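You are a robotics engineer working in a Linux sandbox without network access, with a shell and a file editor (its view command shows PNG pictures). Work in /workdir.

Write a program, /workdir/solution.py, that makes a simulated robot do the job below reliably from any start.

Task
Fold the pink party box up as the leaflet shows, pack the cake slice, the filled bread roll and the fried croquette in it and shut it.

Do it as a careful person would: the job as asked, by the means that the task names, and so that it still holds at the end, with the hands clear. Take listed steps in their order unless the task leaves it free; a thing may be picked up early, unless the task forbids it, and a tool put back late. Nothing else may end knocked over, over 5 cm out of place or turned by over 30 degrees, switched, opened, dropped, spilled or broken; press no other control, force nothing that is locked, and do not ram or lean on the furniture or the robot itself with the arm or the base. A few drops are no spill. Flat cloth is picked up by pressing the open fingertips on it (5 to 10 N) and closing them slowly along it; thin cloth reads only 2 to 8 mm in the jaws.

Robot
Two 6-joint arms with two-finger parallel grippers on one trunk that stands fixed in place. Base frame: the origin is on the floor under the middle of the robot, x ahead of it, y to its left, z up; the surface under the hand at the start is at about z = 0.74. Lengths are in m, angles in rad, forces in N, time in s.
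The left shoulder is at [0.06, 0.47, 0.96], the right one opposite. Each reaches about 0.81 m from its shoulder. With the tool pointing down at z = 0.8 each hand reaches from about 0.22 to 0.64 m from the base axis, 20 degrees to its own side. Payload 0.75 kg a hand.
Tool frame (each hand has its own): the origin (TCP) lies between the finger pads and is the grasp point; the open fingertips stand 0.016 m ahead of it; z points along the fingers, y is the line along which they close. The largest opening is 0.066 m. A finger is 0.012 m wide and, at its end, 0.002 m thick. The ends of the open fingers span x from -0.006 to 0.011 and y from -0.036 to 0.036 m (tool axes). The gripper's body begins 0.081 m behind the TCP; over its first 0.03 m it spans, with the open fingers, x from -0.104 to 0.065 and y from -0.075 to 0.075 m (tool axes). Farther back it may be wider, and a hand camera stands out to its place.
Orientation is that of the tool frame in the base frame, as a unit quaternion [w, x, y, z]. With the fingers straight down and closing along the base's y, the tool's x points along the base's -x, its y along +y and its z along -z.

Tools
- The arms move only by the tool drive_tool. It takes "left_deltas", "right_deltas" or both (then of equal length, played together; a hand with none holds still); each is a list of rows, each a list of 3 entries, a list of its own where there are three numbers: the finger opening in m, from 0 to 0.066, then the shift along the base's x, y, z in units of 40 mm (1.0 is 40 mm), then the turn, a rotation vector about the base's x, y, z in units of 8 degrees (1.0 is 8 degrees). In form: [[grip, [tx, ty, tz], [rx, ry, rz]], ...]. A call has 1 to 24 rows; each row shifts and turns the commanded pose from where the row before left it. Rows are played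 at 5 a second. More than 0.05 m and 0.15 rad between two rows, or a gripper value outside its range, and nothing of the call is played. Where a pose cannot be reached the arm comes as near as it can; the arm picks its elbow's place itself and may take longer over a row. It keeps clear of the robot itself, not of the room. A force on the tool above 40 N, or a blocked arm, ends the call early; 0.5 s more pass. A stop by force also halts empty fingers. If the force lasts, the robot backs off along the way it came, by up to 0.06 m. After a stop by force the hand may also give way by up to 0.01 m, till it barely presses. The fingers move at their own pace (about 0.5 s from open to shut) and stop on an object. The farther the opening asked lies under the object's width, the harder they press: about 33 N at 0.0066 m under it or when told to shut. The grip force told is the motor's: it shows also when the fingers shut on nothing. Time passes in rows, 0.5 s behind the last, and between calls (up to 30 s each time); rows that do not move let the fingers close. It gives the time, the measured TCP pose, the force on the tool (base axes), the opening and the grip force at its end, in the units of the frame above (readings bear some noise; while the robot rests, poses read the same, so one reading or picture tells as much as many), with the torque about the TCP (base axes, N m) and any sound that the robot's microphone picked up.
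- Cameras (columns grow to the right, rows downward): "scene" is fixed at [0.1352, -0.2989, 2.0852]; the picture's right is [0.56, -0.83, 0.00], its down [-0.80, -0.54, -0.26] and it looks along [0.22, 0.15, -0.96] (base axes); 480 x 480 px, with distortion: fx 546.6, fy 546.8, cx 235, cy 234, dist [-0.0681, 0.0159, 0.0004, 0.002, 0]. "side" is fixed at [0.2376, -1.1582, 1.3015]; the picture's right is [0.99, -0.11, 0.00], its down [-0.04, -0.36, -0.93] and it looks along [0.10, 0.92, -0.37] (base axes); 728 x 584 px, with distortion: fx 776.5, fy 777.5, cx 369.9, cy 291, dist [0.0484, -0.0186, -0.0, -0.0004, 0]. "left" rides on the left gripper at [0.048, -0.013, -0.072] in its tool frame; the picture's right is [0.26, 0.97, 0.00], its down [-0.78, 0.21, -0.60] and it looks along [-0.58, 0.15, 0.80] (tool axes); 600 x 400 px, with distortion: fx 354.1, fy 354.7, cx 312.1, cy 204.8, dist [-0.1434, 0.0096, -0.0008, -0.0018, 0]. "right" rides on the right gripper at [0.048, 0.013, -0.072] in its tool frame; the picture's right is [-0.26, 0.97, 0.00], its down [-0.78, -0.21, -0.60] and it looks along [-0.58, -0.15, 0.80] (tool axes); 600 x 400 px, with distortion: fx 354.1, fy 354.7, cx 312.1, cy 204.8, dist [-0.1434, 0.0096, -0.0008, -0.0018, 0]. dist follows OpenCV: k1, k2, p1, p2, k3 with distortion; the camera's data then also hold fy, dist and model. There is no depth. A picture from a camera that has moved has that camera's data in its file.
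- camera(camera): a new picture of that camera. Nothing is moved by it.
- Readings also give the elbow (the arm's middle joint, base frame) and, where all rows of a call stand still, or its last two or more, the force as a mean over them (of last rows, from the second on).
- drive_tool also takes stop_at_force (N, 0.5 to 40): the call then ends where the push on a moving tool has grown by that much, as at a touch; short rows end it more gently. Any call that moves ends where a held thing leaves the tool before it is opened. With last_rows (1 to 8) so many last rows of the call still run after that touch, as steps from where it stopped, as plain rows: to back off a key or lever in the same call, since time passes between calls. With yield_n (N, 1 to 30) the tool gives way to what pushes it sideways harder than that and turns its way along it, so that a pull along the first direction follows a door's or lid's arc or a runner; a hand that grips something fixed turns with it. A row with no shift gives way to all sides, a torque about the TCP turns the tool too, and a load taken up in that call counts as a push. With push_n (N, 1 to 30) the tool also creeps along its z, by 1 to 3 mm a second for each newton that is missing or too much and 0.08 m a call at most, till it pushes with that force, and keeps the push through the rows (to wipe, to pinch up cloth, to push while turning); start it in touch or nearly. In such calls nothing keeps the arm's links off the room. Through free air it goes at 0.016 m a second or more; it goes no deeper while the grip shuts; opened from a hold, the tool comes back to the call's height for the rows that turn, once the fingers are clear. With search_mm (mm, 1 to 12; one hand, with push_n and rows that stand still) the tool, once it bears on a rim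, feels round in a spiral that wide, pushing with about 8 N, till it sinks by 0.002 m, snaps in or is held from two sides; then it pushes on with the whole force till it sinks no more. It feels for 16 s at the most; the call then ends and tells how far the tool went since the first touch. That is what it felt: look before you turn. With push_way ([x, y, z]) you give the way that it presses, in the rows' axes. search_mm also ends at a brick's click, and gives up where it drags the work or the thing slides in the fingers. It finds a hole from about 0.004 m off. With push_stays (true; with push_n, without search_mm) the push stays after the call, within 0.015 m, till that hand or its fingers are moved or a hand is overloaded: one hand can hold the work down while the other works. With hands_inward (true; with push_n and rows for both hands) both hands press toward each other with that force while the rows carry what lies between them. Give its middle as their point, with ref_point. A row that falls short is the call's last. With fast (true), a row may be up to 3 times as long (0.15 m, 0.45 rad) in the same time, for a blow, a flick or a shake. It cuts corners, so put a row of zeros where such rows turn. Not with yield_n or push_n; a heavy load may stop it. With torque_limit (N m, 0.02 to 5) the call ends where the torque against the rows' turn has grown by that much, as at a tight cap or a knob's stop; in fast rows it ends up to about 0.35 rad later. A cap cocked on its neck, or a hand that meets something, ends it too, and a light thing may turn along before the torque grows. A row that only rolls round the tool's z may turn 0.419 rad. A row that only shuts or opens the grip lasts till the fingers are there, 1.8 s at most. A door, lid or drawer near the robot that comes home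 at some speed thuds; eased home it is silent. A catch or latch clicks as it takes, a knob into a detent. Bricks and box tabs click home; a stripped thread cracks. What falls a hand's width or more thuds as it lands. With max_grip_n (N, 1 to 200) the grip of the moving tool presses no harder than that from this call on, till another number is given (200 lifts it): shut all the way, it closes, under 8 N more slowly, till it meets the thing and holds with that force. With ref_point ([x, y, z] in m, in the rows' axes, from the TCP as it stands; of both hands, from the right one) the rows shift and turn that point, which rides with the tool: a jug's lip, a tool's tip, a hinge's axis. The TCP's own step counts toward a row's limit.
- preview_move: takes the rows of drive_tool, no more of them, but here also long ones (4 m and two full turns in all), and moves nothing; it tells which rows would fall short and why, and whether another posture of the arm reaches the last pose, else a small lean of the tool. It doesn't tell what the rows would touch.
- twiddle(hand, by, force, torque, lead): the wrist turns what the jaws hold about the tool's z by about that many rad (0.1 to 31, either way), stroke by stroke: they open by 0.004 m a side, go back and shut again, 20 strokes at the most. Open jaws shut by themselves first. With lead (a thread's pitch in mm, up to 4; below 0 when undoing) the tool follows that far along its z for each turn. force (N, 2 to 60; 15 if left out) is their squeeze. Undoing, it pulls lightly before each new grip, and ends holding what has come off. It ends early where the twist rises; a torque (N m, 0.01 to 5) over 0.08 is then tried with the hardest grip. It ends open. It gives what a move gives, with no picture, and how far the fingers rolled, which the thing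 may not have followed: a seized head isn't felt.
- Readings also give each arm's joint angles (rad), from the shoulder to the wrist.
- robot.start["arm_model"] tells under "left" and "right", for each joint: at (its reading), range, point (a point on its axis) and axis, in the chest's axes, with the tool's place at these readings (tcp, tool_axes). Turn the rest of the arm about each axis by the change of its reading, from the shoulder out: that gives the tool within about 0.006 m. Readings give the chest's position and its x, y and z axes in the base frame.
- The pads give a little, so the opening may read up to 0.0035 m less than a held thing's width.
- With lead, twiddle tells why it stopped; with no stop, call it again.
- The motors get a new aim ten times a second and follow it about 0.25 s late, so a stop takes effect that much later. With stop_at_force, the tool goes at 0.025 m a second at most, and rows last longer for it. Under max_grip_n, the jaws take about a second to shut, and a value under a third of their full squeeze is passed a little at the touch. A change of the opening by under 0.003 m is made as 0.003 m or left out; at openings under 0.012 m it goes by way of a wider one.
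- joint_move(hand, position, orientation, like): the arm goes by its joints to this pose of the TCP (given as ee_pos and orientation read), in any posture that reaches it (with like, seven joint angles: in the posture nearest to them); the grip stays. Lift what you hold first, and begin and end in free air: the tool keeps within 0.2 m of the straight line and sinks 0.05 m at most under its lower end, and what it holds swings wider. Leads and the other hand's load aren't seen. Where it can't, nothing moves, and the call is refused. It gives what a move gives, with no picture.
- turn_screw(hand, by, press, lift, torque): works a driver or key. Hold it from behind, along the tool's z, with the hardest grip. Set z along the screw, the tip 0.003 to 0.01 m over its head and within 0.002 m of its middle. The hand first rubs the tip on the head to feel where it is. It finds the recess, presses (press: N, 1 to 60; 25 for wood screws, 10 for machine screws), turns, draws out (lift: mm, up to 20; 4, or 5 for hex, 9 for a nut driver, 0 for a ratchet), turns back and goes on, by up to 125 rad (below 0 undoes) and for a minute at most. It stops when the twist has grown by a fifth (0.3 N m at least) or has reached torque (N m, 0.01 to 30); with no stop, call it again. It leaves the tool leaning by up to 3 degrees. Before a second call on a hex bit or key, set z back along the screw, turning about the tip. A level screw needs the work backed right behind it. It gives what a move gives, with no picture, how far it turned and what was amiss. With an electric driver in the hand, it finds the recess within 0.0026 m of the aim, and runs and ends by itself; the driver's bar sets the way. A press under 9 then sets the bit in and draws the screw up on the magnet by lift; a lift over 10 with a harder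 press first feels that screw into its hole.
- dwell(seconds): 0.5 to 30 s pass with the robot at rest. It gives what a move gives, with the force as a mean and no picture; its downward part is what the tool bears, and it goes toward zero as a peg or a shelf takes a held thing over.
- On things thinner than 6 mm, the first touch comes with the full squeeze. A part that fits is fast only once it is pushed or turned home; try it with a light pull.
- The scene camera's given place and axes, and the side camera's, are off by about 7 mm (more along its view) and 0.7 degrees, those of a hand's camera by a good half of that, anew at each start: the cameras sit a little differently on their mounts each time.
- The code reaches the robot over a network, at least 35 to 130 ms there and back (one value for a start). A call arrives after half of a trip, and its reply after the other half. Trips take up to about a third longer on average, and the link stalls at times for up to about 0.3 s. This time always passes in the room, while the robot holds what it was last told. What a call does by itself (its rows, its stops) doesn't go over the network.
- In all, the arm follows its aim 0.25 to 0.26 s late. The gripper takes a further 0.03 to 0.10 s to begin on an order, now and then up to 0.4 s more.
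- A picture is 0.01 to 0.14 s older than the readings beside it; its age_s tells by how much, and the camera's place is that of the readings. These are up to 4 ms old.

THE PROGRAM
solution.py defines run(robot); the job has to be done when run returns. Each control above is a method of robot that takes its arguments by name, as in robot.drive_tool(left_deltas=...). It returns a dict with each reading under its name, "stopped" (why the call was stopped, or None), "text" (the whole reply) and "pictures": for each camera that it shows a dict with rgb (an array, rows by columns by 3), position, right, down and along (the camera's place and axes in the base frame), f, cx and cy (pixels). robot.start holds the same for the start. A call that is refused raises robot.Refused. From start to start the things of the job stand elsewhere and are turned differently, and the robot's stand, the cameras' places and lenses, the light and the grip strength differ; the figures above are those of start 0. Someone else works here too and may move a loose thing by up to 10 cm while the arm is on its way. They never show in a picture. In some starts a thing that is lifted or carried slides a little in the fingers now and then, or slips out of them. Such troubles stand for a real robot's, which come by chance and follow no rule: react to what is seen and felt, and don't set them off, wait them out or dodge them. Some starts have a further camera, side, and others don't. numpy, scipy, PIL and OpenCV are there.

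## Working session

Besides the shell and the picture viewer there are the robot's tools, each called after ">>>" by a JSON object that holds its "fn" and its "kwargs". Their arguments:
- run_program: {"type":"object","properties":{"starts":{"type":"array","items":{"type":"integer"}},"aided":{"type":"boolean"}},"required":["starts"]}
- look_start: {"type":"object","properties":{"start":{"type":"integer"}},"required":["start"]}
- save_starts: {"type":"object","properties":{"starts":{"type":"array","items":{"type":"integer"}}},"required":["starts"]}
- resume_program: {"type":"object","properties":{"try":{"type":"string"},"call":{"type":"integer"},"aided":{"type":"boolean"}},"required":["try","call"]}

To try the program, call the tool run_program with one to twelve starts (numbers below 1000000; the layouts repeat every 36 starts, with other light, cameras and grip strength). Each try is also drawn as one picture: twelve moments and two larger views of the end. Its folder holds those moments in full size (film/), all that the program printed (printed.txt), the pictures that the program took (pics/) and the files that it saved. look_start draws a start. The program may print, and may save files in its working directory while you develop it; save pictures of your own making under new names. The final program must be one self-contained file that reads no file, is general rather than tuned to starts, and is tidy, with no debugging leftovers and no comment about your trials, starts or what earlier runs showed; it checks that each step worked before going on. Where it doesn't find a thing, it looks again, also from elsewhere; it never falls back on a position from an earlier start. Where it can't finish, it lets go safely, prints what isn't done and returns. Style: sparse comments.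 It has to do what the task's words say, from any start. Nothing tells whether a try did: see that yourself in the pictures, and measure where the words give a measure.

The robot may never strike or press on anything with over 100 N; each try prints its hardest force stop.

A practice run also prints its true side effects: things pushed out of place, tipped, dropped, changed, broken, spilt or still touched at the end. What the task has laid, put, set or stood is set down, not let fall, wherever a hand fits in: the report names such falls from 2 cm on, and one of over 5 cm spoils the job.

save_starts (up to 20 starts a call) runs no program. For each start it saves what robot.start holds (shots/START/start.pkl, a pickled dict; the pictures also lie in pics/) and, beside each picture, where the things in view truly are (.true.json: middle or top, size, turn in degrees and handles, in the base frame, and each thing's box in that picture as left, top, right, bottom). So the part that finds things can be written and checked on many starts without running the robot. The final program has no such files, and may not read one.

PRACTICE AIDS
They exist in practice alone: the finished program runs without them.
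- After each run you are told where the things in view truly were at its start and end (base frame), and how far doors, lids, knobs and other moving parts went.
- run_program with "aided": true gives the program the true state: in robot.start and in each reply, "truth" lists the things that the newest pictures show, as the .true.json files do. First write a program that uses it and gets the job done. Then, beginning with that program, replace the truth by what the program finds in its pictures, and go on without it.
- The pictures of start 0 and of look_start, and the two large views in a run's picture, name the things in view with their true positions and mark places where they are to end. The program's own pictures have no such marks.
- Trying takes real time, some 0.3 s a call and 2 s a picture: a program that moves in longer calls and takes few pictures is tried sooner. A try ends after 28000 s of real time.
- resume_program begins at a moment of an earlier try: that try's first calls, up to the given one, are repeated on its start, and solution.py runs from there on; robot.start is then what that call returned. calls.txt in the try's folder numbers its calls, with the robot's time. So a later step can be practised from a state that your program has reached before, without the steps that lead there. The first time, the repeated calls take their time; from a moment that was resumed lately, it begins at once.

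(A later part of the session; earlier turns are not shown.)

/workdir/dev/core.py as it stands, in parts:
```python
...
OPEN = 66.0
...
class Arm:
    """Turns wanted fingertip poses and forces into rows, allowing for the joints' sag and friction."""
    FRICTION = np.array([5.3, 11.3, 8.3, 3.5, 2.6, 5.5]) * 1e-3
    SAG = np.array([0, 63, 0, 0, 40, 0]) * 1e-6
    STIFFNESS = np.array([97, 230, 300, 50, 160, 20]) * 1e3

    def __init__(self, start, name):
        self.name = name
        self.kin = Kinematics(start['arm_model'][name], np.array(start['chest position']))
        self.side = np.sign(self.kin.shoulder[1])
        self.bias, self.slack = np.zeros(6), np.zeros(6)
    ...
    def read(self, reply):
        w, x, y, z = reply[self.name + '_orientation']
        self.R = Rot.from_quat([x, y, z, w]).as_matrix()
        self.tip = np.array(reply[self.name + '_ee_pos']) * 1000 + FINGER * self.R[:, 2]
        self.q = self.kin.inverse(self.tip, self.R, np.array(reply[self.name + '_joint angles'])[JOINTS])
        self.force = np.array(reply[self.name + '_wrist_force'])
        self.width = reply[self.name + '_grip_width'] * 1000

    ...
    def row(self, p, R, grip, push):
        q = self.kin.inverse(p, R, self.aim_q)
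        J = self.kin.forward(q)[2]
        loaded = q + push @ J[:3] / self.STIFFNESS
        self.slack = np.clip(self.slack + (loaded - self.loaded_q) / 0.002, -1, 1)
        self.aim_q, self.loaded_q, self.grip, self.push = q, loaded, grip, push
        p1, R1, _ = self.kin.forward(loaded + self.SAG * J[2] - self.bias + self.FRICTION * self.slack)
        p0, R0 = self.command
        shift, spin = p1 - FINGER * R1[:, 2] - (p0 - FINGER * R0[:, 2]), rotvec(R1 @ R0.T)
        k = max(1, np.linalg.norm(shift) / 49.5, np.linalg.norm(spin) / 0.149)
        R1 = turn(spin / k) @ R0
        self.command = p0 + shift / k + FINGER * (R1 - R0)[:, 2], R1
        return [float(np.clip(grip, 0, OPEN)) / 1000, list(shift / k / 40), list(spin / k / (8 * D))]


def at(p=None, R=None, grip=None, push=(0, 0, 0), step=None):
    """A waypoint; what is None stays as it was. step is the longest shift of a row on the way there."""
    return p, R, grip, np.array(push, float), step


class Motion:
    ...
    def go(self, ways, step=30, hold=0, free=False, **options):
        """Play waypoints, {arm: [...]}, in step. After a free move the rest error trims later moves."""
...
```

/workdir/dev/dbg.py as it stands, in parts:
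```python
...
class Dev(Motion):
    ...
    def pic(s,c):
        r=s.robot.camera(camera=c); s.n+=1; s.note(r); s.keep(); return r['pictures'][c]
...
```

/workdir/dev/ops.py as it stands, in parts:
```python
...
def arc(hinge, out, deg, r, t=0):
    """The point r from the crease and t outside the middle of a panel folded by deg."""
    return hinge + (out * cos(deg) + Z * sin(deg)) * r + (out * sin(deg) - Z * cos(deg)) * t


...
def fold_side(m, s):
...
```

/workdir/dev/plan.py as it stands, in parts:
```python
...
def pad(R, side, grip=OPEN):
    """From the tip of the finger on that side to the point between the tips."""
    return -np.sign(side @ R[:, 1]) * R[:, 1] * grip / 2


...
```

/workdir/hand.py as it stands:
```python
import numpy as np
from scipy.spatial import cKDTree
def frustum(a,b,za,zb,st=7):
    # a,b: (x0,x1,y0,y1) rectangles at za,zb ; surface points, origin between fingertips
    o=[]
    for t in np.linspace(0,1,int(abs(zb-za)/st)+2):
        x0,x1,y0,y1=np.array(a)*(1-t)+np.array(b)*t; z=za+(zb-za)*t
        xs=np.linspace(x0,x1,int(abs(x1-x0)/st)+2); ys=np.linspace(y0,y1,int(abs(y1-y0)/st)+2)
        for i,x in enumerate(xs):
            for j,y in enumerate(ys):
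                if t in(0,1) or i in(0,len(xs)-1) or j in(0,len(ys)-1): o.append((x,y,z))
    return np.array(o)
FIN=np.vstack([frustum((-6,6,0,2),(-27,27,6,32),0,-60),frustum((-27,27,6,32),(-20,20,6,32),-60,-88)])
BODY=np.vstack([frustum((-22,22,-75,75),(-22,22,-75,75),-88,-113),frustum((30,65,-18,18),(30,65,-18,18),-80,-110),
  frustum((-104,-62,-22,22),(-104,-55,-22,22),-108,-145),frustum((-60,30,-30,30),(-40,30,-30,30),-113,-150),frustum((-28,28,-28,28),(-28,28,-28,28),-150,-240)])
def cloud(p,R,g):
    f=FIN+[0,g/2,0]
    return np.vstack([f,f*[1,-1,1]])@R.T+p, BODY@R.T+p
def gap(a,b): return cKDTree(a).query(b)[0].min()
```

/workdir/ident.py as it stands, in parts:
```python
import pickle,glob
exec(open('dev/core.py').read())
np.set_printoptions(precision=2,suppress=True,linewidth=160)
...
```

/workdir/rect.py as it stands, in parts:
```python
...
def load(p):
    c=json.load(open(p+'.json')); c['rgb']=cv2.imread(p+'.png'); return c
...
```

```bash
cd /workdir && cat dev/model.py dev/dbg.py dev/plan.py dev/ops.py dev/e8.py build.py
```

```text
def mirrored(half):
    return half + [(-x, y) for x, y in half[::-1]]


def blank_panels():
    """name: (parent, a point of the crease, the way away from it, outline), in the flat blank's axes."""
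    panels = {
        'base': (None, None, None, mirrored([(81.5, -66.6), (81.5, 66.7)])),
        'front': ('base', (0, -66.6), (0, -1), mirrored([(80.5, -124.5), (80.5, -66.6)])),
        'top': ('front', (0, -124.5), (0, -1), mirrored([(79.5, -131.5), (79.5, -124.5)])),
        'inner': ('top', (0, -131.5), (0, -1), mirrored([(28, -188), (29, -190.5), (63, -190.5), (64, -188), (78, -188), (79, -131.5)])),
        'back': ('base', (0, 66.7), (0, 1), mirrored([(80.5, 66.7), (80.5, 124.6)])),
        'lid': ('back', (0, 124.6), (0, 1), mirrored([(77.2, 124.6), (77.2, 247.1)])),
        'flap': ('lid', (0, 247.1), (0, 1), mirrored([(72, 247.1), (59, 296.7)]))}
    for s in (-1, 1):
        def side(points, e=1):
            return [(s * x, e * y) for x, y in points]
        panels['side', s] = ('base', (s * 81.5, 0), (s, 0), side([(81.5, -63.2), (139.7, -63.2), (139.7, 63.2), (81.5, 63.2)]))
        panels['wing', s] = ('lid', (s * 77.2, 0), (s, 0),
                             side([(77.2, 128), (96, 138), (111, 151), (122, 166), (127, 183), (127, 219), (77.2, 240)]))
        for e in (-1, 1):
            panels['ear', s, e] = (('side', s), (0, e * 63.2), (0, e),
                                   side([(83.5, 63.2), (139.7, 63.2), (139.7, 104), (129, 122.2), (83.5, 122.2)], e))
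    return panels


PANELS = blank_panels()


def panel_frames(angles):
    """Each panel's turn and shift from the flat blank, at these fold angles."""
    frames = {}
    for name, (parent, point, out, _) in PANELS.items():
        if parent is None:
            frames[name] = np.eye(3), np.zeros(3)
            continue
        R0, t0 = frames[parent]
        R, c = rot((out[1], -out[0], 0), angles.get(name, 0)), np.r_[point, 1.5]
        frames[name] = R0 @ R, t0 + R0 @ (c - R @ c)
    return frames
import pickle, base64, copy
np.set_printoptions(precision=1,suppress=True,linewidth=160)
class Dev(Motion):
    def __init__(s,robot):
        st=pickle.loads(base64.b64decode(STATE)) if STATE else None
        start=dict(robot.start)
        if st: start.update(st['fixed'])
        s.fixed={k:start[k] for k in('arm_model','chest position')}
        super().__init__(robot,start); s.T={}; s.n=0; s.log={}; s.mem={}; s.strict=True; s.angles={}; s.last=start
        if st:
            s.angles=st.get('angles',{}); s.n=st['n']; s.T=st['T']; s.mem=st['mem']
            for a in(s.left,s.right): a.__dict__.update(st[a.name])
        s.note(robot.start)
    def note(s,r):
        s.cur={t['name'].replace('pink party box ','').replace('pink party ',''):t for t in r.get('truth',[])}
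        s.T.update(s.cur)
    def keep(s):
        s.log[s.n]=copy.deepcopy(dict(angles=s.angles,n=s.n,T=s.T,mem=s.mem,fixed=s.fixed,**{a.name:{k:v for k,v in a.__dict__.items() if k!='kin'} for a in(s.left,s.right)}))
    def pic(s,c):
        r=s.robot.camera(camera=c); s.n+=1; s.note(r); s.keep(); return r['pictures'][c]
    def drive(s,**kw):
        r=s.robot.drive_tool(**kw); s.n+=1; s.note(r); s.last=r
        extra=[l for l in r['text'].split('\n') if l and not l.startswith(('time','left_','right_','chest','left joints','right joints'))]
        if extra: print(f'#{s.n} !!',*extra)
        return r
    def ang(s):
        ab=lambda n:''.join(w[0] for w in n.split()) if n!='lid' else 'lid'
        if 'box' not in s.T: return ''
        b=s.T['box']
        return ' '.join(f"{ab(n)}={t['now']:.0f}" for n,t in sorted(s.cur.items()) if 'now' in t and abs(t['now'])>0.6)+f" box={b['centre'][0]*1000:.0f},{b['centre'][1]*1000:.0f},{b['yaw']:.0f}"+(f" t{b['tilt']}" if b['tilt'] else '')
    def go(s,ways,tag=None,**kw):
        r=super().go(ways,**kw)
        for a in(s.left,s.right): a.moment=np.array(s.last[a.name+'_moment'])
        s.keep()
        if r and s.strict: print('stopped in',tag); s.pic('side'); raise SystemExit
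        if tag is not None:
            print(f"#{s.n} {tag}",*[f"{a.name[0]}: e={np.round(a.error).astype(int)} F={np.round(a.force).astype(int)} g={a.width:.0f}" for a in ways],'|',s.ang())
        return r
    def say(s,tag): print(f"#{s.n} {tag} |",s.ang())
    def box(s):
        t=s.T['box']; return Pose(t['centre'][0]*1000,t['centre'][1]*1000,t['yaw'])
class Pose:
    def __init__(s,x,y,yaw):
        s.c=np.array([x,y,TABLE]); s.yaw=yaw; s.R=rot(Z,yaw); s.x,s.y=s.R[:,0],s.R[:,1]
    def __call__(s,x,y,z=0): return s.c+s.R@np.array([x,y,z],float)
def run(robot):
    m=Dev(robot)
    try: job(m)
    except SystemExit: pass
    finally: pickle.dump(m.log,open('state.pkl','wb'))
PLATFORM = 184.0, 833.0      # front edge and top of the robot's own base plate


def lean(toward, deg):
    return rot(np.cross(Z, toward), deg)


def down(bulk):
    """Fingers down, with the hand's bulky side (tool -x) facing that way."""
    return frame(-Z, np.cross(Z, bulk))


def heading(deg):
    return np.array([cos(deg), sin(deg), 0])


def home(arm, p):
    d = arm.kin.shoulder - p
    return np.arctan2(d[1], d[0]) / D


def pad(R, side, grip=OPEN):
    """From the tip of the finger on that side to the point between the tips."""
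    return -np.sign(side @ R[:, 1]) * R[:, 1] * grip / 2


def hand_blocks(grip):
    """The hand as blocks (x, y and z ranges) about the point between the tips: body first, then fingers."""
    blocks = [(-22, 22, -75, 75, -113, -88), (22, 65, -18, 18, -110, -80), (-104, -55, -22, 22, -145, -108),
              (-55, 30, -30, 30, -150, -113), (-28, 28, -28, 28, -240, -150)]
    for w, y0, y1, z0, z1 in ((12, 1, 11, -25, -12), (17, 3, 17, -38, -25), (22, 4, 24, -52, -38), (26, 5, 31, -88, -52)):
        blocks += [(-w, w, grip / 2 + y0, grip / 2 + y1, z0, z1), (-w, w, -grip / 2 - y1, -grip / 2 - y0, z0, z1)]
    blocks = np.array(blocks, float).reshape(-1, 3, 2)
    return blocks.mean(2), np.diff(blocks)[..., 0] / 2


GRID = np.array([(x, y, z) for x in (-1, 0, 1) for y in (-1, -0.5, 0, 0.5, 1) for z in (-1, 0, 1)])


class Hand:
    def __init__(self, p, R, grip):
        self.p, self.R = p, R
        self.centres, self.halves = hand_blocks(grip)
        self.points = (self.centres[:, None] + self.halves[:, None] * GRID).reshape(-1, 3) @ R.T + p
        self.body = self.points[:5 * len(GRID)]

    def gap(self, points, blocks=slice(None)):
        local = (points - self.p) @ self.R
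        local = local[np.linalg.norm(local + 100 * Z, axis=1) < 200]
        d = np.abs(local[:, None] - self.centres[blocks]) - self.halves[blocks]
        return np.min(np.linalg.norm(np.maximum(d, 0), axis=2) + np.minimum(d.max(2), 0), initial=99)


class Option:
    """One way for an arm to do a step, with the smallest margin (mm) that it leaves."""

    def __init__(self, arm, poses, cost=0.0, **data):
        self.arm, self.poses, self.cost = arm, poses, cost
        self.__dict__.update(data)
        self.p, self.R = poses[0][:2]

    def rate(self, obstacles, worked, leaflet):
        self.why = 'reach'
        self.margin = min(592 - self.arm.kin.reach(p, R) for p, R, _ in self.poses)
        self.hands, q = [], None
        for p, R, grip in self.poses:
            if self.margin < -15:
                break
            q = self.arm.kin.inverse(p, R, q)
            hand = Hand(p, R, grip)
            self.hands.append(hand)
            m = dict(limit=np.min([q - self.arm.kin.range[:, 0], self.arm.kin.range[:, 1] - q]) / D * 1.5,
                     wrist=q[4] / D - 10, table=hand.body[:, 2].min() - TABLE - 5,
                     platform=np.maximum(hand.points[:, 0] - PLATFORM[0], hand.points[:, 2] - PLATFORM[1]).min(),
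                     leaflet=leaflet(hand.points), things=hand.gap(obstacles) + 4, worked=hand.gap(worked, slice(5)))
            k = min(m, key=m.get)
            if m[k] < self.margin:
                self.margin, self.why = m[k], k
        return self


def worth(margin):
    return min(margin, 20) - max(10 - margin, 0)


def choose(workers, holders):
    """The best pair of rated options that keeps the hands apart."""
    best, pair = -1e9, None
    workers, holders = (sorted((o for o in group if o.margin > -15), key=lambda o: o.cost - worth(o.margin)) for group in (workers, holders))
    for w in workers:
        for h in holders:
            score = worth(w.margin) + worth(h.margin) - w.cost - h.cost
            if score + 20 <= best:
                break
            if w.arm is h.arm or getattr(w, 'line', 0) != getattr(h, 'line', 0):
                continue
            apart = min(min(a.gap(b.points), b.gap(a.points)) for a in w.hands for b in h.hands)
            if score + worth(apart) > best:
                best, pair, w.apart = score + worth(apart), (w, h), apart
    return pair


def panel_points(box, angles, names):
    clouds = [np.zeros((0, 3))]
    for name, (R, t) in panel_frames(angles).items():
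        if name in names:
            outline = np.array(PANELS[name][3])
            edge = np.vstack([np.linspace(a, b, int(np.linalg.norm(b - a) / 8) + 2) for a, b in zip(outline, np.roll(outline, 1, 0))])
            points = np.vstack([edge, (edge[::2] + outline.mean(0)) / 2])
            clouds.append((np.c_[points, np.full(len(points), 1.5)] @ R.T + t) @ box.R.T + box.c)
    return np.vstack(clouds)
def leaflet(points):
    return (LEAF - points[:, 0] + 0.5 * (points[:, 2] - TABLE)).min()
LEAF=600


def plan(m, box, workers, holders, worked, states=({},), tag=''):
    """states: fold angles that the worked panels pass through."""
    raised = [n for n, (R, t) in panel_frames(m.angles).items() if R[2, 2] < 0.99 and n not in worked]
    things = panel_points(box, m.angles, raised)
    now = panel_points(box, m.angles, worked)
    swept = np.vstack([panel_points(box, {**m.angles, **s}, worked) for s in states])
    w, h = choose([o.rate(things, now, leaflet) for o in workers], [o.rate(np.vstack([things, swept]), now, leaflet) for o in holders])
    print('plan', tag, *[f'{o.arm.name} {o.note} m={o.margin:.0f}({o.why})' for o in (w, h)], f'apart={w.apart:.0f}')
    return w, h


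def holds(m, spots):
    """Ways to press on one of these spots with shut fingers."""
    return [Option(a, [(p, lean(heading(home(a, p) + way), deg) @ down(heading(home(a, p) + bulk)), 0)], cost + deg / 10, line=line, note=(line, way, deg, bulk))
            for a in (m.left, m.right) for line, p, cost in spots
            for way, deg in [(0, 10)] + [(way, deg) for way in (-60, -30, 0, 30, 60) for deg in (22, 34)] for bulk in (50, 95, 140, 180, 220, 265, 310)]


def press(m, spots, force):
    m.go({a: [at(p + Z * 5, step=6), at(p - Z * 1, push=-Z * 3, step=3)] for a, p in spots.items()})
    m.go({a: [at(a.tip, push=-Z * force)] for a in spots}, tag='press')


def drag(m, box, goal):
    spots = {m.left: (0, 100, 3), m.right: (0, -100, 3)}
    steps = np.linspace(0, 1, 5)
    path = [Pose(*(box.c + (goal.c - box.c) * t)[:2], box.yaw + wrap(goal.yaw - box.yaw) * t) for t in steps]
    pts = {a: [b(*s) for b in path] for a, s in spots.items()}
    R = {a: lean(heading(home(a, pts[a][2])), 20) @ down(X) for a in spots}
    m.travel({a: (pts[a][0] + Z * 15, R[a], 0) for a in spots}, 70)
    press(m, {a: pts[a][0] for a in spots}, 7)
    m.go({a: [at(np.r_[p[:2], a.tip[2]], push=-Z * 7 + unit(p - q + 1e-6) * 5, step=10) for q, p in zip(pts[a], pts[a][1:])] + [at(push=-Z * 7)] for a in spots}, tag='drag')
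    m.go({a: [at(), at(pts[a][-1] + Z * 20, step=10)] for a in spots}, free=True, tag='up')


def arc(hinge, out, deg, r, t=0):
    """The point r from the crease and t outside the middle of a panel folded by deg."""
    return hinge + (out * cos(deg) + Z * sin(deg)) * r + (out * sin(deg) - Z * cos(deg)) * t


def pushers(m, hinges, out, keys):
    """Ways to push with the pad of the outer finger through keys(hinge)."""
    along = np.cross(Z, out)
    options = []
    for arm in (m.left, m.right):
        for line, hinge, cost in hinges:
            for tilt in (-30, -20, -10, 0, 10, 20, 30):
                for tip_in in (3, 12):
                    for bulk in (-1, 1):
                        R = lean(along, tilt) @ lean(out, tip_in) @ down(along * bulk)
                        options.append(Option(arm, [(p + pad(R, out, g), R, g) for p, g in keys(hinge)], cost + abs(tilt) / 10 + (12 - tip_in) / 3,
                                              hinge=hinge, line=line, note=(line, tilt, tip_in, bulk)))
    return options


def fold_flat(m, arm, hinge, out, length, R, top, force=14):
    """Lift a panel off the table by the friction on its edge, get beneath it and fold it over."""
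    hinge = hinge + pad(R, out) + Z * 6 * abs(R[2, 0])
    edge = arc(hinge, out, 0, length, 1.5)
    m.go({arm: [at(edge + out * 9, step=5), at(push=-Z * 3), at(edge, push=-Z * 3, step=4), at(push=-Z * 2 - out * force)]}, tag='edge')
    way = [at(arc(hinge, out, a, length, 1.5), push=-arc(0, out, a / 2, force * min(1, (60 - a) / 30))) for a in (6, 14, 22, 30, 36)]
    m.go({arm: way}, tag='lift')
    m.go({arm: [at(arc(hinge, out, 20, length + 4, 1.5)), at(edge + out * 8 + Z * 3, step=8)]}, tag='drop')
    way = [at(edge - out * 2 + Z * 2, push=-out * 4, step=4)]
    way += [at(arc(hinge, out, a, length, 1.5) + R[:, 2] * 11, push=-out * 7) for a in range(18, 72, 9)]
    way += [at(arc(hinge, out, a, length - 11, 1.5) + pad(R, out, g - OPEN), grip=g, push=arc(0, out, a, 0, -4))
            for a, g in zip(np.linspace(80, top, 7), np.linspace(OPEN, 36, 7))]
    m.go({arm: way}, hold=2, tag='top')
    hinge = hinge + pad(R, out, 36 - OPEN)
    m.go({arm: [at(arc(hinge, out, a, length - 11, 1.5)) for a in np.linspace(top, 85, 5)[1:]] + [at(arc(hinge, out, 72, length - 5, 3)), at(arc(hinge, out, 76, length + 20, 3))]}, tag='back')


def fold_side(m, s):
    box = m.box(); out = box.x * s
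    lines = (-45, 0, 45)
    w, h = plan(m, box, pushers(m, [(y, box(s * 81.5, y, 1.5), abs(y) / 20) for y in lines], out, lambda c: [(arc(c, out, 0, 68), OPEN), (arc(c, out, 135, 47), 36)]),
                holds(m, [(y, box(-s * 50, y + d, 3), abs(d) / 5) for y in lines for d in (-20, 0, 20) if abs(y + d) < 50]), [('side', s), ('ear', s, 1), ('ear', s, -1)], [{('side', s): 135}], 'side')
    m.travel({h.arm: (h.p + Z * 15, h.R, 0), w.arm: (w.p + Z * 15, w.R, OPEN)}, 85)
    press(m, {h.arm: h.p}, 20)
    fold_flat(m, w.arm, w.hinge, out, 58.2, w.R, 138)
    m.angles['side', s] = 78
def job(m):
    m.pic('side')
    drag(m, m.box(), Pose(385,100,14))
    m.pic('side')
    fold_side(m,1); m.pic('side')
    fold_side(m,-1); m.pic('side')
import sys,glob,pickle,base64
# build.py lib exp [run call]
st=None
if len(sys.argv)>3:
    d=sorted(glob.glob(f'runs/{sys.argv[3]}*'))[0]
    f=glob.glob(d+'/**/state.pkl',recursive=True)[0]
    st=base64.b64encode(pickle.dumps(pickle.load(open(f,'rb'))[int(sys.argv[4])])).decode()
src=f'STATE={st!r}\n'+''.join(open(f'dev/{n}.py').read() for n in sys.argv[1].split(',')+[sys.argv[2]])
compile(src,'solution.py','exec'); open('solution.py','w').write(src)
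```

View /workdir/start0/pics/000_side.png

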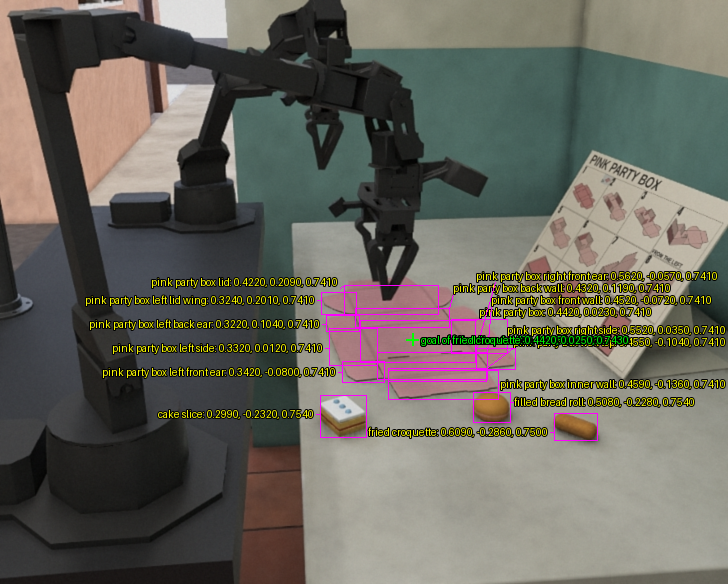

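```bash
cd /workdir && ls v runs/021_start0 runs/021_start0/* | head -100; cat runs/021_start0/printed.txt; cat mont.py; cat dry.py; cat dev/t.py; cat shots/0/pics/000_side.true.json | head -c 5000
```

```text
runs/021_start0/calls.txt
runs/021_start0/film.png
runs/021_start0/printed.txt
runs/021_start0/solution.py
runs/021_start0/state.pkl

runs/021_start0:
calls.txt
film
film.png
pics
printed.txt
solution.py
state.pkl

runs/021_start0/film:
00_0s.png
01_6s.png
02_16s.png
03_16s.png
04_21s.png
05_29s.png
06_39s.png
07_44s.png
08_50s.png
09_50s.png
10_56s.png
11_56s.png

runs/021_start0/pics:
000_left.json
000_left.png
000_right.json
000_right.png
000_scene.json
000_scene.png
000_side.json
000_side.png
001_side.json
001_side.png
008_side.json
008_side.png
020_side.json
020_side.png
034_side.json
034_side.png

v:
b.png
c.png
m0.png
m1.png
m2.png
#4 press l: e=[0 0 0] F=[-2  3 13] g=0 r: e=[0 1 0] F=[-10 -10  13] g=0 |  box=442,23,6
#5 drag l: e=[ 3 -5  1] F=[ 2 -1  4] g=0 r: e=[0 2 0] F=[-2 -2  7] g=0 |  box=395,90,12
#6 up l: e=[ 4 -4  1] F=[ 6 -3 -4] g=0 r: e=[3 1 0] F=[ 1  3 -4] g=0 |  box=395,90,12
plan side left (0, 30, 12, -1) m=25(limit) right (0, 0, 22, 140) m=24(limit) apart=20
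#10 press r: e=[0 0 0] F=[-1 -4 24] g=0 |  box=396,91,12
#11 edge l: e=[ 1  0 -1] F=[12  3  8] g=66 |  box=396,91,12
#12 lift l: e=[-1  0 -3] F=[15 -4 -2] g=66 | rs=33 box=396,91,12
#13 drop l: e=[ 1 -2  3] F=[-8  4  3] g=66 | rs=11 box=396,91,12
#14 top l: e=[ 0 -3  1] F=[ 4 -1  6] g=36 | rbe=-2 rfe=-2 rs=136 box=396,91,12
#15 back l: e=[-1  0  1] F=[-1  0 -2] g=36 | rbe=-1 rfe=-1 rs=69 box=396,91,12
plan side right (0, 30, 3, -1) m=19(wrist) left (0, -30, 34, 265) m=13(wrist) apart=28
#20 press l: e=[ 0  0 -1] F=[-1  0 20] g=0 | rbe=-1 rfe=-1 rs=69 box=394,87,12
#21 edge r: e=[3 0 5] F=[-14  -8   2] g=66 | rbe=-1 rfe=-1 rs=69 box=396,87,13
#22 lift r: e=[  1  -8 -16] F=[-8 -3 -6] g=66 | ls=14 rbe=-1 rfe=-1 rs=69 box=401,87,15
#23 drop r: e=[-1  1  1] F=[2 1 5] g=66 | rbe=-1 rfe=-1 rs=69 box=401,87,15
#24 top r: e=[ 6 -6 -5] F=[-6 -8  2] g=36 | ls=4 rbe=-1 rfe=-1 rs=69 box=401,89,14
#25 back r: e=[-2  1 -6] F=[ 5  8 -3] g=36 | ls=4 rbe=-1 rfe=-1 rs=69 box=401,89,14
import sys,glob,cv2,numpy as np,os
# usage: mont.py run cols scale name[:x0,y0,x1,y1] ...
run=sorted(glob.glob('runs/*'))[-1] if sys.argv[1]=='last' else glob.glob(f'runs/{sys.argv[1]}_*')[0]
if os.path.exists("v/a.png"): os.remove("v/a.png")
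cols=int(sys.argv[2]); W=int(sys.argv[3]); ims=[]
for a in sys.argv[4:]:
    n,_,c=a.partition(':')
    for f in sorted(glob.glob(f'{run}/pics/{n}.png') or glob.glob(f'{run}/{n}.png')):
        im=cv2.imread(f)
        if c: x0,y0,x1,y1=map(int,c.split(',')); im=im[y0:y1,x0:x1]
        im=cv2.resize(im,(W,int(W*im.shape[0]/im.shape[1])),interpolation=cv2.INTER_CUBIC if W>im.shape[1] else cv2.INTER_AREA)
        cv2.putText(im,os.path.basename(f)[:-4],(4,16),0,0.55,(0,255,255),2); ims.append(im)
rows=[]
for i in range(0,len(ims),cols):
    r=ims[i:i+cols]; H=max(x.shape[0] for x in r)
    r=[np.pad(x,((0,H-x.shape[0]),(0,0),(0,0))) for x in r]+[np.zeros((H,W,3),np.uint8)]*(cols-len(r))
    rows.append(np.hstack(r))
cv2.imwrite('v/a.png',np.vstack(rows))
import sys,pickle
from hand import *
STATE=None
for n in ['core','model','dbg']+sys.argv[1].split(',')+[sys.argv[2]]: exec(open(f'dev/{n}.py').read())
def boxcloud(pose,angles):
    o={}
    for n,(R,t) in panel_frames(angles).items():
        poly=np.array(PANELS[n][3],np.float32); lo,hi=poly.min(0),poly.max(0)
        g=[(x,y,1.5) for x in np.linspace(lo[0],hi[0],int((hi[0]-lo[0])/5)+2) for y in np.linspace(lo[1],hi[1],int((hi[1]-lo[1])/5)+2) if cv2.pointPolygonTest(poly,(float(x),float(y)),True)>-0.5]
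        o[n]=(np.array(g)@R.T+t)@pose.R.T+pose.c
    return o
class Dry(Motion):
    def __init__(s):
        st=pickle.load(open('shots/0/start.pkl','rb')); super().__init__(None,st); s.mem={}; s.n=0; s.angles={}; s.pose=Pose(*map(float,sys.argv[3:6])); s.strict=False; s.T={}
        for a in(s.left,s.right):
            a.read=lambda r,a=a:(setattr(a,'q',a.aim_q.copy()),setattr(a,'tip',a.aim()[0]),setattr(a,'R',a.aim()[1]),setattr(a,'width',a.grip))
            def row(p,R,g,f,a=a,old=a.row):
                r=old(p,R,g,f); a.trace.append((p,R,g,a.aim_q.copy())); return r
            a.row=row
    def drive(s,**k): return {'stopped':None}
    def pic(s,c): pass
    def say(s,t): pass
    def box(s): return s.pose
    def go(s,ways,tag=None,**k):
        for a in(s.left,s.right): a.trace=[]
        super().go(ways,**k); s.n+=1
        n=max(len(a.trace) for a in(s.left,s.right))
        for a in(s.left,s.right): a.trace=a.trace or [(*a.aim(),a.grip,a.aim_q)]*n
        bc=boxcloud(s.pose,s.angles); names=[k for k,v in bc.items() for _ in v]; tree=cKDTree(np.vstack(list(bc.values())))
        hh=999; w={a:dict(tab=999,plat=999,lim=999,q5=999,reach=0,body=(999,''),fin=(999,''),far=0) for a in ways}
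        for i in range(n):
            c={a:cloud(*a.trace[i][:3]) for a in(s.left,s.right)}
            hh=min(hh,gap(*[np.vstack(v) for v in c.values()]))
            for a in ways:
                p,R,g,q=a.trace[i]; f,b=c[a]; d=w[a]; al=np.vstack([f,b])
                d['tab']=min(d['tab'],b[:,2].min()-TABLE); d['plat']=min(d['plat'],np.maximum(al[:,0]-184,al[:,2]-833).min())
                d['far']=max(d['far'],(al[:,0]-0.5*(al[:,2]-TABLE)).max())
                d['lim']=min(d['lim'],np.minimum(q-a.kin.range[:,0],a.kin.range[:,1]-q).min()/D); d['q5']=min(d['q5'],abs(q[4])/D); d['reach']=max(d['reach'],a.kin.reach(p,R))
                for key,pts in(('body',b),('fin',f[(f-p)@R[:,2]<-20])):
                    dd,ii=tree.query(pts); j=dd.argmin()
                    if dd[j]<d[key][0]: d[key]=(dd[j],names[ii[j]])
        o=[]
        if hh<20: o.append(f'HH={hh:.0f}')
        for a,d in w.items():
            for k,t in(('tab',25),('plat',15),('lim',10),('q5',20)):
                if d[k]<t: o.append(f'{a.name[0]}.{k}={d[k]:.0f}')
            if d['reach']>578: o.append(f"{a.name[0]}.reach={d['reach']:.0f}")
            if d['far']>515: o.append(f"{a.name[0]}.far={d['far']:.0f}")
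            for k,t in(('body',15),('fin',6)):
                if d[k][0]<t: o.append(f"{a.name[0]}.{k}={d[k][0]:.0f}{d[k][1]}")
        if o: print(s.n,tag,n,'rows',*o)
m=Dry(); job(m); print('calls',m.n)
def job(m):
    fold_side(m,1); fold_side(m,-1)
{"time_s": 0.0, "things": [{"name": "pink party box", "centre": [0.442, 0.023, 0.741], "size": [0.163, 0.133, 0.003], "yaw": 6.0, "tilt": 0, "foot_top_z": [0.74, 0.743], "box": [360, 320, 475, 362]}, {"name": "cake slice", "centre": [0.299, -0.232, 0.754], "size": [0.054, 0.042, 0.028], "yaw": -64.0, "tilt": 0, "foot_top_z": [0.74, 0.768], "box": [320, 395, 366, 437]}, {"name": "pink party box inside", "top": [0.442, 0.025, 0.743], "size": [0.136, 0.096], "yaw": 6.0}, {"name": "filled bread roll", "centre": [0.508, -0.228, 0.754], "size": [0.051, 0.051, 0.028], "yaw": -114.0, "tilt": 0, "foot_top_z": [0.74, 0.768], "box": [473, 392, 510, 422]}, {"name": "fried croquette", "centre": [0.609, -0.286, 0.75], "size": [0.058, 0.024, 0.021], "yaw": 136.0, "tilt": 0, "foot_top_z": [0.74, 0.761], "box": [554, 413, 597, 440]}, {"name": "pink party box left side", "centre": [0.332, 0.012, 0.741], "moves": "turns", "axis": [-0.11, 0.99, 0.0], "pivot": [0.361, 0.015, 0.741], "now": -0.0, "shut_open": [90.0, 0.0], "box": [329, 328, 377, 365]}, {"name": "pink party box inner wall", "centre": [0.459, -0.136, 0.741], "handles": [[0.461, -0.156, 0.741]], "moves": "turns", "axis": [-0.99, -0.11, 0.0], "pivot": [0.456, -0.107, 0.741], "now": -0.0, "shut_open": [90.0, 0.0], "box": [388, 370, 498, 399]}, {"name": "pink party box left front ear", "centre": [0.342, -0.08, 0.741], "handles": [[0.355, -0.102, 0.741]], "moves": "turns", "axis": [-0.99, -0.11, 0.0], "pivot": [0.338, -0.051, 0.741], "now": -0.0, "shut_open": [90.0, 0.0], "box": [342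, 361, 384, 382]}, {"name": "pink party box left back ear", "centre": [0.322, 0.104, 0.741], "handles": [[0.331, 0.128, 0.741]], "moves": "turns", "axis": [0.99, 0.11, 0.0], "pivot": [0.325, 0.075, 0.741], "now": 0.0, "shut_open": [90.0, 0.0], "box": [326, 315, 359, 331]}, {"name": "pink party box wall top", "centre": [0.455, -0.104, 0.741], "moves": "turns", "axis": [-0.99, -0.11, 0.0], "pivot": [0.455, -0.1, 0.741], "now": -0.0, "shut_open": [90.0, 0.0], "box": [388, 368, 486, 381]}, {"name": "pink party box front wall", "centre": [0.452, -0.072, 0.741], "moves": "turns", "axis": [-0.99, -0.11, 0.0], "pivot": [0.449, -0.043, 0.741], "now": -0.0, "shut_open": [90.0, 0.0], "box": [377, 352, 487, 379]}, {"name": "pink party box back wall", "centre": [0.432, 0.119, 0.741], "moves": "turns", "axis": [0.99, 0.11, 0.0], "pivot": [0.435, 0.09, 0.741], "now": -0.0, "shut_open": [90.0, 0.0], "box": [355, 308, 449, 327]}, {"name": "pink party box left lid wing", "centre": [0.324, 0.201, 0.741], "handles": [[0.302, 0.214, 0.741]], "moves": "turns", "axis": [-0.11, 0.99, 0.0], "pivot": [0.346, 0.201, 0.741], "now": 0.0, "shut_open": [90.0, 0.0], "box": [321, 292, 356, 314]}, {"name": "pink party box lid", "centre": [0.422, 0.209, 0.741], "moves": "turns", "axis": [0.99, 0.11, 0.0], "pivot": [0.429, 0.147, 0.741], "now": -0.0, "shut_open": [90.0, 0.0], "box": [344, 285, 438, 314]}, {"name": "pink party box right side", "centre": [0.552, 0.035, 0.741], "moves": "turns", "axis": [0.11, -0.99, 0.0], "pivot": [0.523, 0.032, 0.741], "now": -0.0, "shut_open": [90.0, 0.0], "box": [451, 319, 507, 353]}, {"name": "pink party box right front ear", "centre": [0.562, -0.057, 0.741], "handles": [[0.56, -0.08, 0.741]], "moves": "turns", "axis": [-0.99, -0.11, 0.0], "pivot": [0.559, -0.028, 0.741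], "now": -0.0, "shut_open": [90.0, 0.0], "box": [476, 348, 515, 369]}]}
```

```bash
cd /workdir && python3 - <<'E'
import re
s=open('dev/core.py').read()
s=s.replace("FRICTION = np.array([5.3, 11.3, 8.3, 3.5, 2.6, 5.5]) * 1e-3","FRICTION = np.array([[3, 2, 8.3, 2.5, 2, 5], [0.01, 0.021, 0, 0, 0, 0]]) * 1e-3      # at no reach, and per mm")
s=s.replace("self.FRICTION * self.slack","[1, abs(J[2, 1])] @ self.FRICTION * self.slack")
open('dev/core.py','w').write(s)
s=open('dev/ops.py').read()
a=s.index('def fold_flat'); b=s.index('def fold_side')
s=s[:a]+'''def lift_edge(m, arm, hinge, out, length, R, top=48, force=12):
    """Lift a panel off the table by the friction on its edge, so that it stays ajar. Gives the felt crease."""
    edge = arc(hinge, out, 0, length, 1.5)
    m.go({arm: [at(edge + out * 10 + Z * 6, step=6), at(edge + out * 10, push=-Z * 4, step=3)]}, tag='table')
    felt = Z * (arm.tip - edge)[2]
    m.go({arm: [at(edge + felt, push=-Z * 2, step=4), at(push=-Z * 1 - out * force)]}, tag='edge')
    felt = felt + out * np.clip((arm.tip - edge) @ out, -8, 8)
    hinge, trim = hinge + felt, np.zeros(3)
    for a0, a1 in zip(np.linspace(0, top, 4), np.linspace(0, top, 4)[1:]):
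        m.go({arm: [at(arc(hinge, out, a, length, 1.5) + trim, push=arc(0, out, a, -force * (1 - a / 120), -1 - a / 25))
                    for a in np.linspace(a0, a1, 4)[1:]]}, tag='lift')
        miss, radial = arm.tip - arc(hinge, out, a1, length, 1.5), arc(0, out, a1, 1)
        trim -= 0.8 * (miss - radial * (miss @ radial))
    m.go({arm: [at(arc(hinge, out, top * 0.6, length + 6, 1.5)), at(edge + felt + out * 8 + Z * 6, step=8)]}, tag='drop')
    return hinge


def fold_flat(m, arm, hinge, out, length, R, top):
    """Lift a panel, get beneath it and fold it over."""
    hinge = lift_edge(m, arm, hinge + pad(R, out) + Z * 6 * abs(R[2, 0]), out, length, R)
    way = [at(arc(hinge, out, 0, length, 1.5) + Z * 4, step=4)]
    way += [at(arc(hinge, out, a, length, 1.5) + R[:, 2] * 12, push=-out * 5) for a in range(18, 72, 9)]
    way += [at(arc(hinge, out, a, length - 12, 1.5) + pad(R, out, g - OPEN), grip=g, push=arc(0, out, a, 0, -4))
            for a, g in zip(np.linspace(80, top, 7), np.linspace(OPEN, 36, 7))]
    m.go({arm: way}, hold=15, tag='top')
    hinge = hinge + pad(R, out, 36 - OPEN)
    m.go({arm: [at(arc(hinge, out, a, length - 12, 1.5)) for a in np.linspace(top, 85, 5)[1:]] + [at(arc(hinge, out, 72, length - 5, 3)), at(arc(hinge, out, 76, length + 20, 3))]}, tag='back')


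'''+s[b:]
open('dev/ops.py','w').write(s)
E
cat > dev/e8.py <<'E'
def job(m):
    m.pic('side')
    fold_side(m,-1); m.pic('side')
E
cat runs/021_start0/calls.txt | sed -n 12,20p | cut -c1-100; python3 build.py core,model,dbg,plan,ops e8 021 16 && python3 - <<'E'
import pickle
s=pickle.load(open('/workdir/runs/021_start0/state.pkl','rb')); print(s[16]['angles'], s[17]['angles'] if 17 in s else None)
E
```

```text
12 22.9 s drive_tool
13 24.7 s drive_tool
14 28.9 s drive_tool
15 30.6 s drive_tool
16 30.7 s camera
17 38.5 s drive_tool
18 41.8 s drive_tool
19 43.1 s drive_tool
20 44.5 s drive_tool
{('side', 1): 78} None
```

>>> {"fn": "resume_program", "kwargs": {"try": "021_start0", "call": 16, "aided": true}}

```text
start 0: the program ran to its end; ended at 62 s after 15 calls; force stops 0; side effects: cajita is still touched; picture: runs/023_start0/film.png
truly, at the start (base frame, m): pink party box middle [0.442, 0.023, 0.741], turned 6.0 degrees; cake slice middle [0.299, -0.232, 0.754], turned -64.0 degrees; pink party box inside top [0.442, 0.025, 0.743], turned 6.0 degrees; filled bread roll middle [0.508, -0.228, 0.754], turned -114.0 degrees; fried croquette middle [0.609, -0.286, 0.75], turned 136.0 degrees; pink party box left side middle [0.332, 0.012, 0.741], turned to -0.0 degrees (shut 90.0, open 0.0); pink party box inner wall middle [0.459, -0.136, 0.741], turned to -0.0 degrees (shut 90.0, open 0.0); pink party box left front ear middle [0.342, -0.08, 0.741], turned to -0.0 degrees (shut 90.0, open 0.0); pink party box left back ear middle [0.322, 0.104, 0.741], turned to 0.0 degrees (shut 90.0, open 0.0); pink party box wall top middle [0.455, -0.104, 0.741], turned to -0.0 degrees (shut 90.0, open 0.0); pink party box front wall middle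 [0.452, -0.072, 0.741], turned to -0.0 degrees (shut 90.0, open 0.0); pink party box back wall middle [0.432, 0.119, 0.741], turned to -0.0 degrees (shut 90.0, open 0.0); pink party box left lid wing middle [0.324, 0.201, 0.741], turned to 0.0 degrees (shut 90.0, open 0.0); pink party box lid middle [0.422, 0.209, 0.741], turned to -0.0 degrees (shut 90.0, open 0.0); pink party box right side middle [0.552, 0.035, 0.741], turned to -0.0 degrees (shut 90.0, open 0.0); pink party box right front ear middle [0.562, -0.057, 0.741], turned to -0.0 degrees (shut 90.0, open 0.0)
truly, at the end (base frame, m): pink party box middle [0.395, 0.087, 0.741], turned 13.0 degrees; cake slice middle [0.299, -0.232, 0.754], turned -64.0 degrees; pink party box inside top [0.394, 0.089, 0.743], turned 13.0 degrees; filled bread roll middle [0.508, -0.228, 0.754], turned -114.0 degrees; fried croquette middle [0.609, -0.286, 0.75], turned 136.0 degrees; pink party box right side middle [0.484, 0.107, 0.769], turned to 69.2 degrees (shut 90.0, open 0.0); pink party box right back ear middle [0.465, 0.198, 0.768], turned to -1.2 degrees (shut 90.0, open 0.0); pink party box back wall middle [0.374, 0.181, 0.742], turned to 0.0 degrees (shut 90.0, open 0.0); pink party box left side middle [0.287, 0.063, 0.742], turned to 0.3 degrees (shut 90.0, open 0.0); pink party box right front ear middle [0.505, 0.017, 0.768], turned to -1.2 degrees (shut 90.0, open 0.0); pink party box left back ear middle [0.267, 0.154, 0.742], turned to 0.0 degrees (shut 90.0, open 0.0); pink party box left front ear middle [0.307, -0.027, 0.742], turned to -0.0 degrees (shut 90.0, open 0.0); pink party box front wall middle [0.416, -0.006, 0.742], turned to 0.0 degrees (shut 90.0, open 0.0); pink party box right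 lid wing middle [0.449, 0.294, 0.742], turned to 0.0 degrees (shut 90.0, open 0.0); pink party box lid middle [0.354, 0.269, 0.742], turned to -0.0 degrees (shut 90.0, open 0.0); pink party box wall top middle [0.423, -0.038, 0.742], turned to 0.1 degrees (shut 90.0, open 0.0)
truly, parts that move: pink party box left side turns from 90 (shut) to 0 (open) degrees: -0 at the start, -0 to 11.7 on the way, 0.3 at the end; pink party box inner wall turns from 90 (shut) to 0 (open) degrees: -0 at the start, -0 to -0 on the way, -0 at the end; pink party box left front ear turns from 90 (shut) to 0 (open) degrees: -0 at the start, -0 to -0 on the way, -0 at the end; pink party box left back ear turns from 90 (shut) to 0 (open) degrees: 0 at the start, 0 to 0 on the way, 0 at the end; pink party box wall top turns from 90 (shut) to 0 (open) degrees: -0 at the start, -0 to 0.1 on the way, 0.1 at the end; pink party box front wall turns from 90 (shut) to 0 (open) degrees: -0 at the start, -0 to -0 on the way, 0 at the end; pink party box back wall turns from 90 (shut) to 0 (open) degrees: -0 at the start, -0 to -0 on the way, 0 at the end; pink party box left lid wing turns from 90 (shut) to 0 (open) degrees: 0 at the start, 0 to 0 on the way, 0 at the end
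plan side right (0, 30, 3, -1) m=19(wrist) left (0, -30, 34, 265) m=13(wrist) apart=28
#21 press l: e=[ 0  0 -1] F=[-1  0 22] g=0 | rbe=-1 rfe=-1 rs=69 box=393,87,12
#22 table r: e=[-4  2  4] F=[-3 -8 14] g=66 | rbe=-1 rfe=-1 rs=69 box=393,87,12
#23 edge r: e=[ 2 -1  2] F=[-11  -6  -3] g=66 | ls=1 rbe=-1 rfe=-1 rs=69 box=394,87,12
#24 lift r: e=[-1 -1 -4] F=[-6  0 -7] g=66 | ls=12 rbe=-1 rfe=-1 rs=69 box=394,87,13
#25 lift r: e=[24 -9 -1] F=[-1 -2 -5] g=66 | rbe=-1 rfe=-1 rs=69 box=395,87,13
#26 lift r: e=[ 20 -10  -4] F=[-5 -8  1] g=66 | rbe=-1 rfe=-1 rs=69 box=395,87,13
#27 drop r: e=[-4  2  2] F=[2 2 2] g=66 | rbe=-1 rfe=-1 rs=69 box=395,87,13
#29 top r: e=[ 8 -5 -4] F=[-5 -6  2] g=36 | rbe=-1 rfe=-1 rs=69 box=395,87,13
#30 back r: e=[-5  4  4] F=[ 6  9 -3] g=36 | rbe=-1 rfe=-1 rs=69 box=395,87,13
```

```bash
cd /workdir && python3 - <<'E'
s=open('dev/ops.py').read()
a=s.index('def lift_edge'); b=s.index('def fold_flat')
s=s[:a]+'''def lift_edge(m, arm, hinge, out, length, R, top=50, force=15):
    """Lift a panel off the table by the friction on its edge, so that it stays ajar. Gives the felt crease."""
    edge = arc(hinge, out, 0, length, 1.5)
    m.go({arm: [at(edge + out * 10 + Z * 6, step=6), at(edge + out * 10, push=-Z * 4, step=3)]}, tag='table')
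    felt = Z * (arm.tip - edge)[2]
    m.go({arm: [at(edge + felt + out * 10, push=-Z * 7), at(edge + felt, push=-Z * 7 - out * 4, step=4), at(push=-Z * 6 - out * (force + 3))]}, tag='edge')
    hinge = hinge + felt + out * np.clip((arm.tip - edge) @ out, -8, 8)
    m.go({arm: [at(arc(hinge, out, a, length, 1.5), push=arc(0, out, a, -force * (1 - a / 120), -1 - a / 25))
                for a in np.linspace(0, top, 8)[1:]]}, tag='lift')
    m.go({arm: [at(arc(hinge, out, top * 0.6, length + 6, 1.5)), at(arc(hinge, out, 0, length + 8, -4), step=8)]}, tag='drop')
    return hinge


'''+s[b:]
open('dev/ops.py','w').write(s)
E
python3 build.py core,model,dbg,plan,ops e8 021 16
```

```text
(no output)
```

>>> {"fn": "resume_program", "kwargs": {"try": "021_start0", "call": 16, "aided": true}}

```text
start 0: the program ran to its end; ended at 61 s after 13 calls; force stops 0; side effects: cajita is still touched; picture: runs/024_start0/film.png
truly, at the start (base frame, m): pink party box middle [0.442, 0.023, 0.741], turned 6.0 degrees; cake slice middle [0.299, -0.232, 0.754], turned -64.0 degrees; pink party box inside top [0.442, 0.025, 0.743], turned 6.0 degrees; filled bread roll middle [0.508, -0.228, 0.754], turned -114.0 degrees; fried croquette middle [0.609, -0.286, 0.75], turned 136.0 degrees; pink party box left side middle [0.332, 0.012, 0.741], turned to -0.0 degrees (shut 90.0, open 0.0); pink party box inner wall middle [0.459, -0.136, 0.741], turned to -0.0 degrees (shut 90.0, open 0.0); pink party box left front ear middle [0.342, -0.08, 0.741], turned to -0.0 degrees (shut 90.0, open 0.0); pink party box left back ear middle [0.322, 0.104, 0.741], turned to 0.0 degrees (shut 90.0, open 0.0); pink party box wall top middle [0.455, -0.104, 0.741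], turned to -0.0 degrees (shut 90.0, open 0.0); pink party box front wall middle [0.452, -0.072, 0.741], turned to -0.0 degrees (shut 90.0, open 0.0); pink party box back wall middle [0.432, 0.119, 0.741], turned to -0.0 degrees (shut 90.0, open 0.0); pink party box left lid wing middle [0.324, 0.201, 0.741], turned to 0.0 degrees (shut 90.0, open 0.0); pink party box lid middle [0.422, 0.209, 0.741], turned to -0.0 degrees (shut 90.0, open 0.0); pink party box right side middle [0.552, 0.035, 0.741], turned to -0.0 degrees (shut 90.0, open 0.0); pink party box right front ear middle [0.562, -0.057, 0.741], turned to -0.0 degrees (shut 90.0, open 0.0)
truly, at the end (base frame, m): pink party box middle [0.408, 0.089, 0.741], turned 18.0 degrees; cake slice middle [0.299, -0.232, 0.754], turned -64.0 degrees; pink party box inside top [0.408, 0.091, 0.743], turned 18.0 degrees; filled bread roll middle [0.508, -0.228, 0.754], turned -114.0 degrees; fried croquette middle [0.609, -0.286, 0.75], turned 136.0 degrees; pink party box right side middle [0.496, 0.117, 0.769], turned to 68.9 degrees (shut 90.0, open 0.0); pink party box right back ear middle [0.468, 0.205, 0.768], turned to -1.2 degrees (shut 90.0, open 0.0); pink party box back wall middle [0.379, 0.18, 0.742], turned to 0.0 degrees (shut 90.0, open 0.0); pink party box left side middle [0.303, 0.056, 0.742], turned to 0.4 degrees (shut 90.0, open 0.0); pink party box left back ear middle [0.275, 0.144, 0.742], turned to 0.0 degrees (shut 90.0, open 0.0); pink party box right front ear middle [0.524, 0.029, 0.768], turned to -1.2 degrees (shut 90.0, open 0.0); pink party box left front ear middle [0.331, -0.033, 0.742], turned to 0.0 degrees (shut 90.0, open 0.0); pink party box front wall middle [0.437,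 -0.002, 0.742], turned to 0.1 degrees (shut 90.0, open 0.0); pink party box right lid wing middle [0.445, 0.299, 0.742], turned to 0.0 degrees (shut 90.0, open 0.0); pink party box lid middle [0.352, 0.267, 0.742], turned to -0.0 degrees (shut 90.0, open 0.0); pink party box wall top middle [0.447, -0.033, 0.742], turned to 0.1 degrees (shut 90.0, open 0.0)
truly, parts that move: pink party box left side turns from 90 (shut) to 0 (open) degrees: -0 at the start, -0 to 0.5 on the way, 0.4 at the end; pink party box inner wall turns from 90 (shut) to 0 (open) degrees: -0 at the start, -0 to -0 on the way, -0 at the end; pink party box left front ear turns from 90 (shut) to 0 (open) degrees: -0 at the start, -0 to -0 on the way, 0 at the end; pink party box left back ear turns from 90 (shut) to 0 (open) degrees: 0 at the start, 0 to 0 on the way, 0 at the end; pink party box wall top turns from 90 (shut) to 0 (open) degrees: -0 at the start, -0 to 0.1 on the way, 0.1 at the end; pink party box front wall turns from 90 (shut) to 0 (open) degrees: -0 at the start, -0 to 0.1 on the way, 0.1 at the end; pink party box back wall turns from 90 (shut) to 0 (open) degrees: -0 at the start, -0 to -0 on the way, 0 at the end; pink party box left lid wing turns from 90 (shut) to 0 (open) degrees: 0 at the start, 0 to 0 on the way, 0 at the end
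plan side right (0, 30, 3, -1) m=19(wrist) left (0, -30, 34, 265) m=13(wrist) apart=28
#21 press l: e=[ 0  0 -1] F=[-3  1 22] g=0 | rbe=-1 rfe=-1 rs=69 box=393,86,12
#22 table r: e=[-4  2  4] F=[-2 -7 14] g=66 | rbe=-1 rfe=-1 rs=69 box=393,86,12
#23 edge r: e=[16 -6  1] F=[-14  -8   1] g=66 | rbe=-1 rfe=-1 rs=69 box=407,89,17
#24 lift r: e=[ 24 -11  -3] F=[-5 -7  1] g=66 | rbe=-1 rfe=-1 rs=69 box=408,89,18
#25 drop r: e=[-4  1 -1] F=[1 1 2] g=66 | rbe=-1 rfe=-1 rs=69 box=408,89,18
#27 top r: e=[ 9 -6 -6] F=[-7 -7  2] g=36 | rbe=-1 rfe=-1 rs=69 box=408,89,18
#28 back r: e=[-5  3  1] F=[ 6  8 -3] g=36 | rbe=-1 rfe=-1 rs=69 box=408,89,18
```

```bash
cd /workdir && python3 - <<'E'
s=open('dev/ops.py').read()
s=s.replace("for tip_in in (3, 12):","for tip_in in (12, 17):").replace("(12 - tip_in) / 3","(17 - tip_in) / 3")
s=s.replace("top=50, force=15","top=50, force=11")
open('dev/ops.py','w').write(s)
E
for x in 395 405 420; do echo $x; python3 dry.py plan,ops t $x 100 14; done
```

```text
395
plan side left (0, 30, 17, -1) m=24(limit) right (0, 0, 22, 140) m=22(limit) apart=23
1 None 19 rows l.lim=10 l.reach=604 l.far=557
4 table 4 rows l.far=564
5 edge 7 rows l.far=564
6 lift 8 rows l.far=552
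7 drop 6 rows l.far=559
8 top 16 rows HH=15 l.far=557
9 back 6 rows HH=16
plan side right (-45, 20, 12, -1) m=15(wrist) left (-45, -30, 34, 265) m=11(things) apart=24
11 None 4 rows l.body=8('ear', 1, 1)
12 press 4 rows l.body=8('ear', 1, 1)
calls 18
405
plan side left (0, 30, 17, -1) m=21(limit) right (0, 0, 22, 140) m=21(limit) apart=24
1 None 19 rows l.lim=10 l.reach=604 l.far=567
4 table 4 rows l.far=574
5 edge 7 rows l.far=574
6 lift 8 rows l.far=562
7 drop 6 rows l.far=569
8 top 16 rows HH=16 l.far=567
9 back 6 rows HH=17 l.far=517
plan side right (0, 20, 12, -1) m=17(platform) left (0, -30, 34, 265) m=13(things) apart=21
calls 18
420
plan side left (0, 30, 12, -1) m=19(leaflet) right (0, -30, 34, 50) m=21(limit) apart=30
1 None 19 rows l.lim=10 l.reach=604 l.far=572
4 table 4 rows l.far=579
5 edge 7 rows l.far=579
6 lift 8 rows l.far=568
7 drop 6 rows l.far=575
8 top 16 rows l.far=572
9 back 6 rows l.far=522
plan side right (0, 20, 17, -1) m=17(wrist) left (0, -30, 22, 50) m=18(things) apart=17
11 None 4 rows l.body=14('side', 1)
12 press 4 rows l.body=14('side', 1)
17 top 16 rows HH=19
calls 18
```

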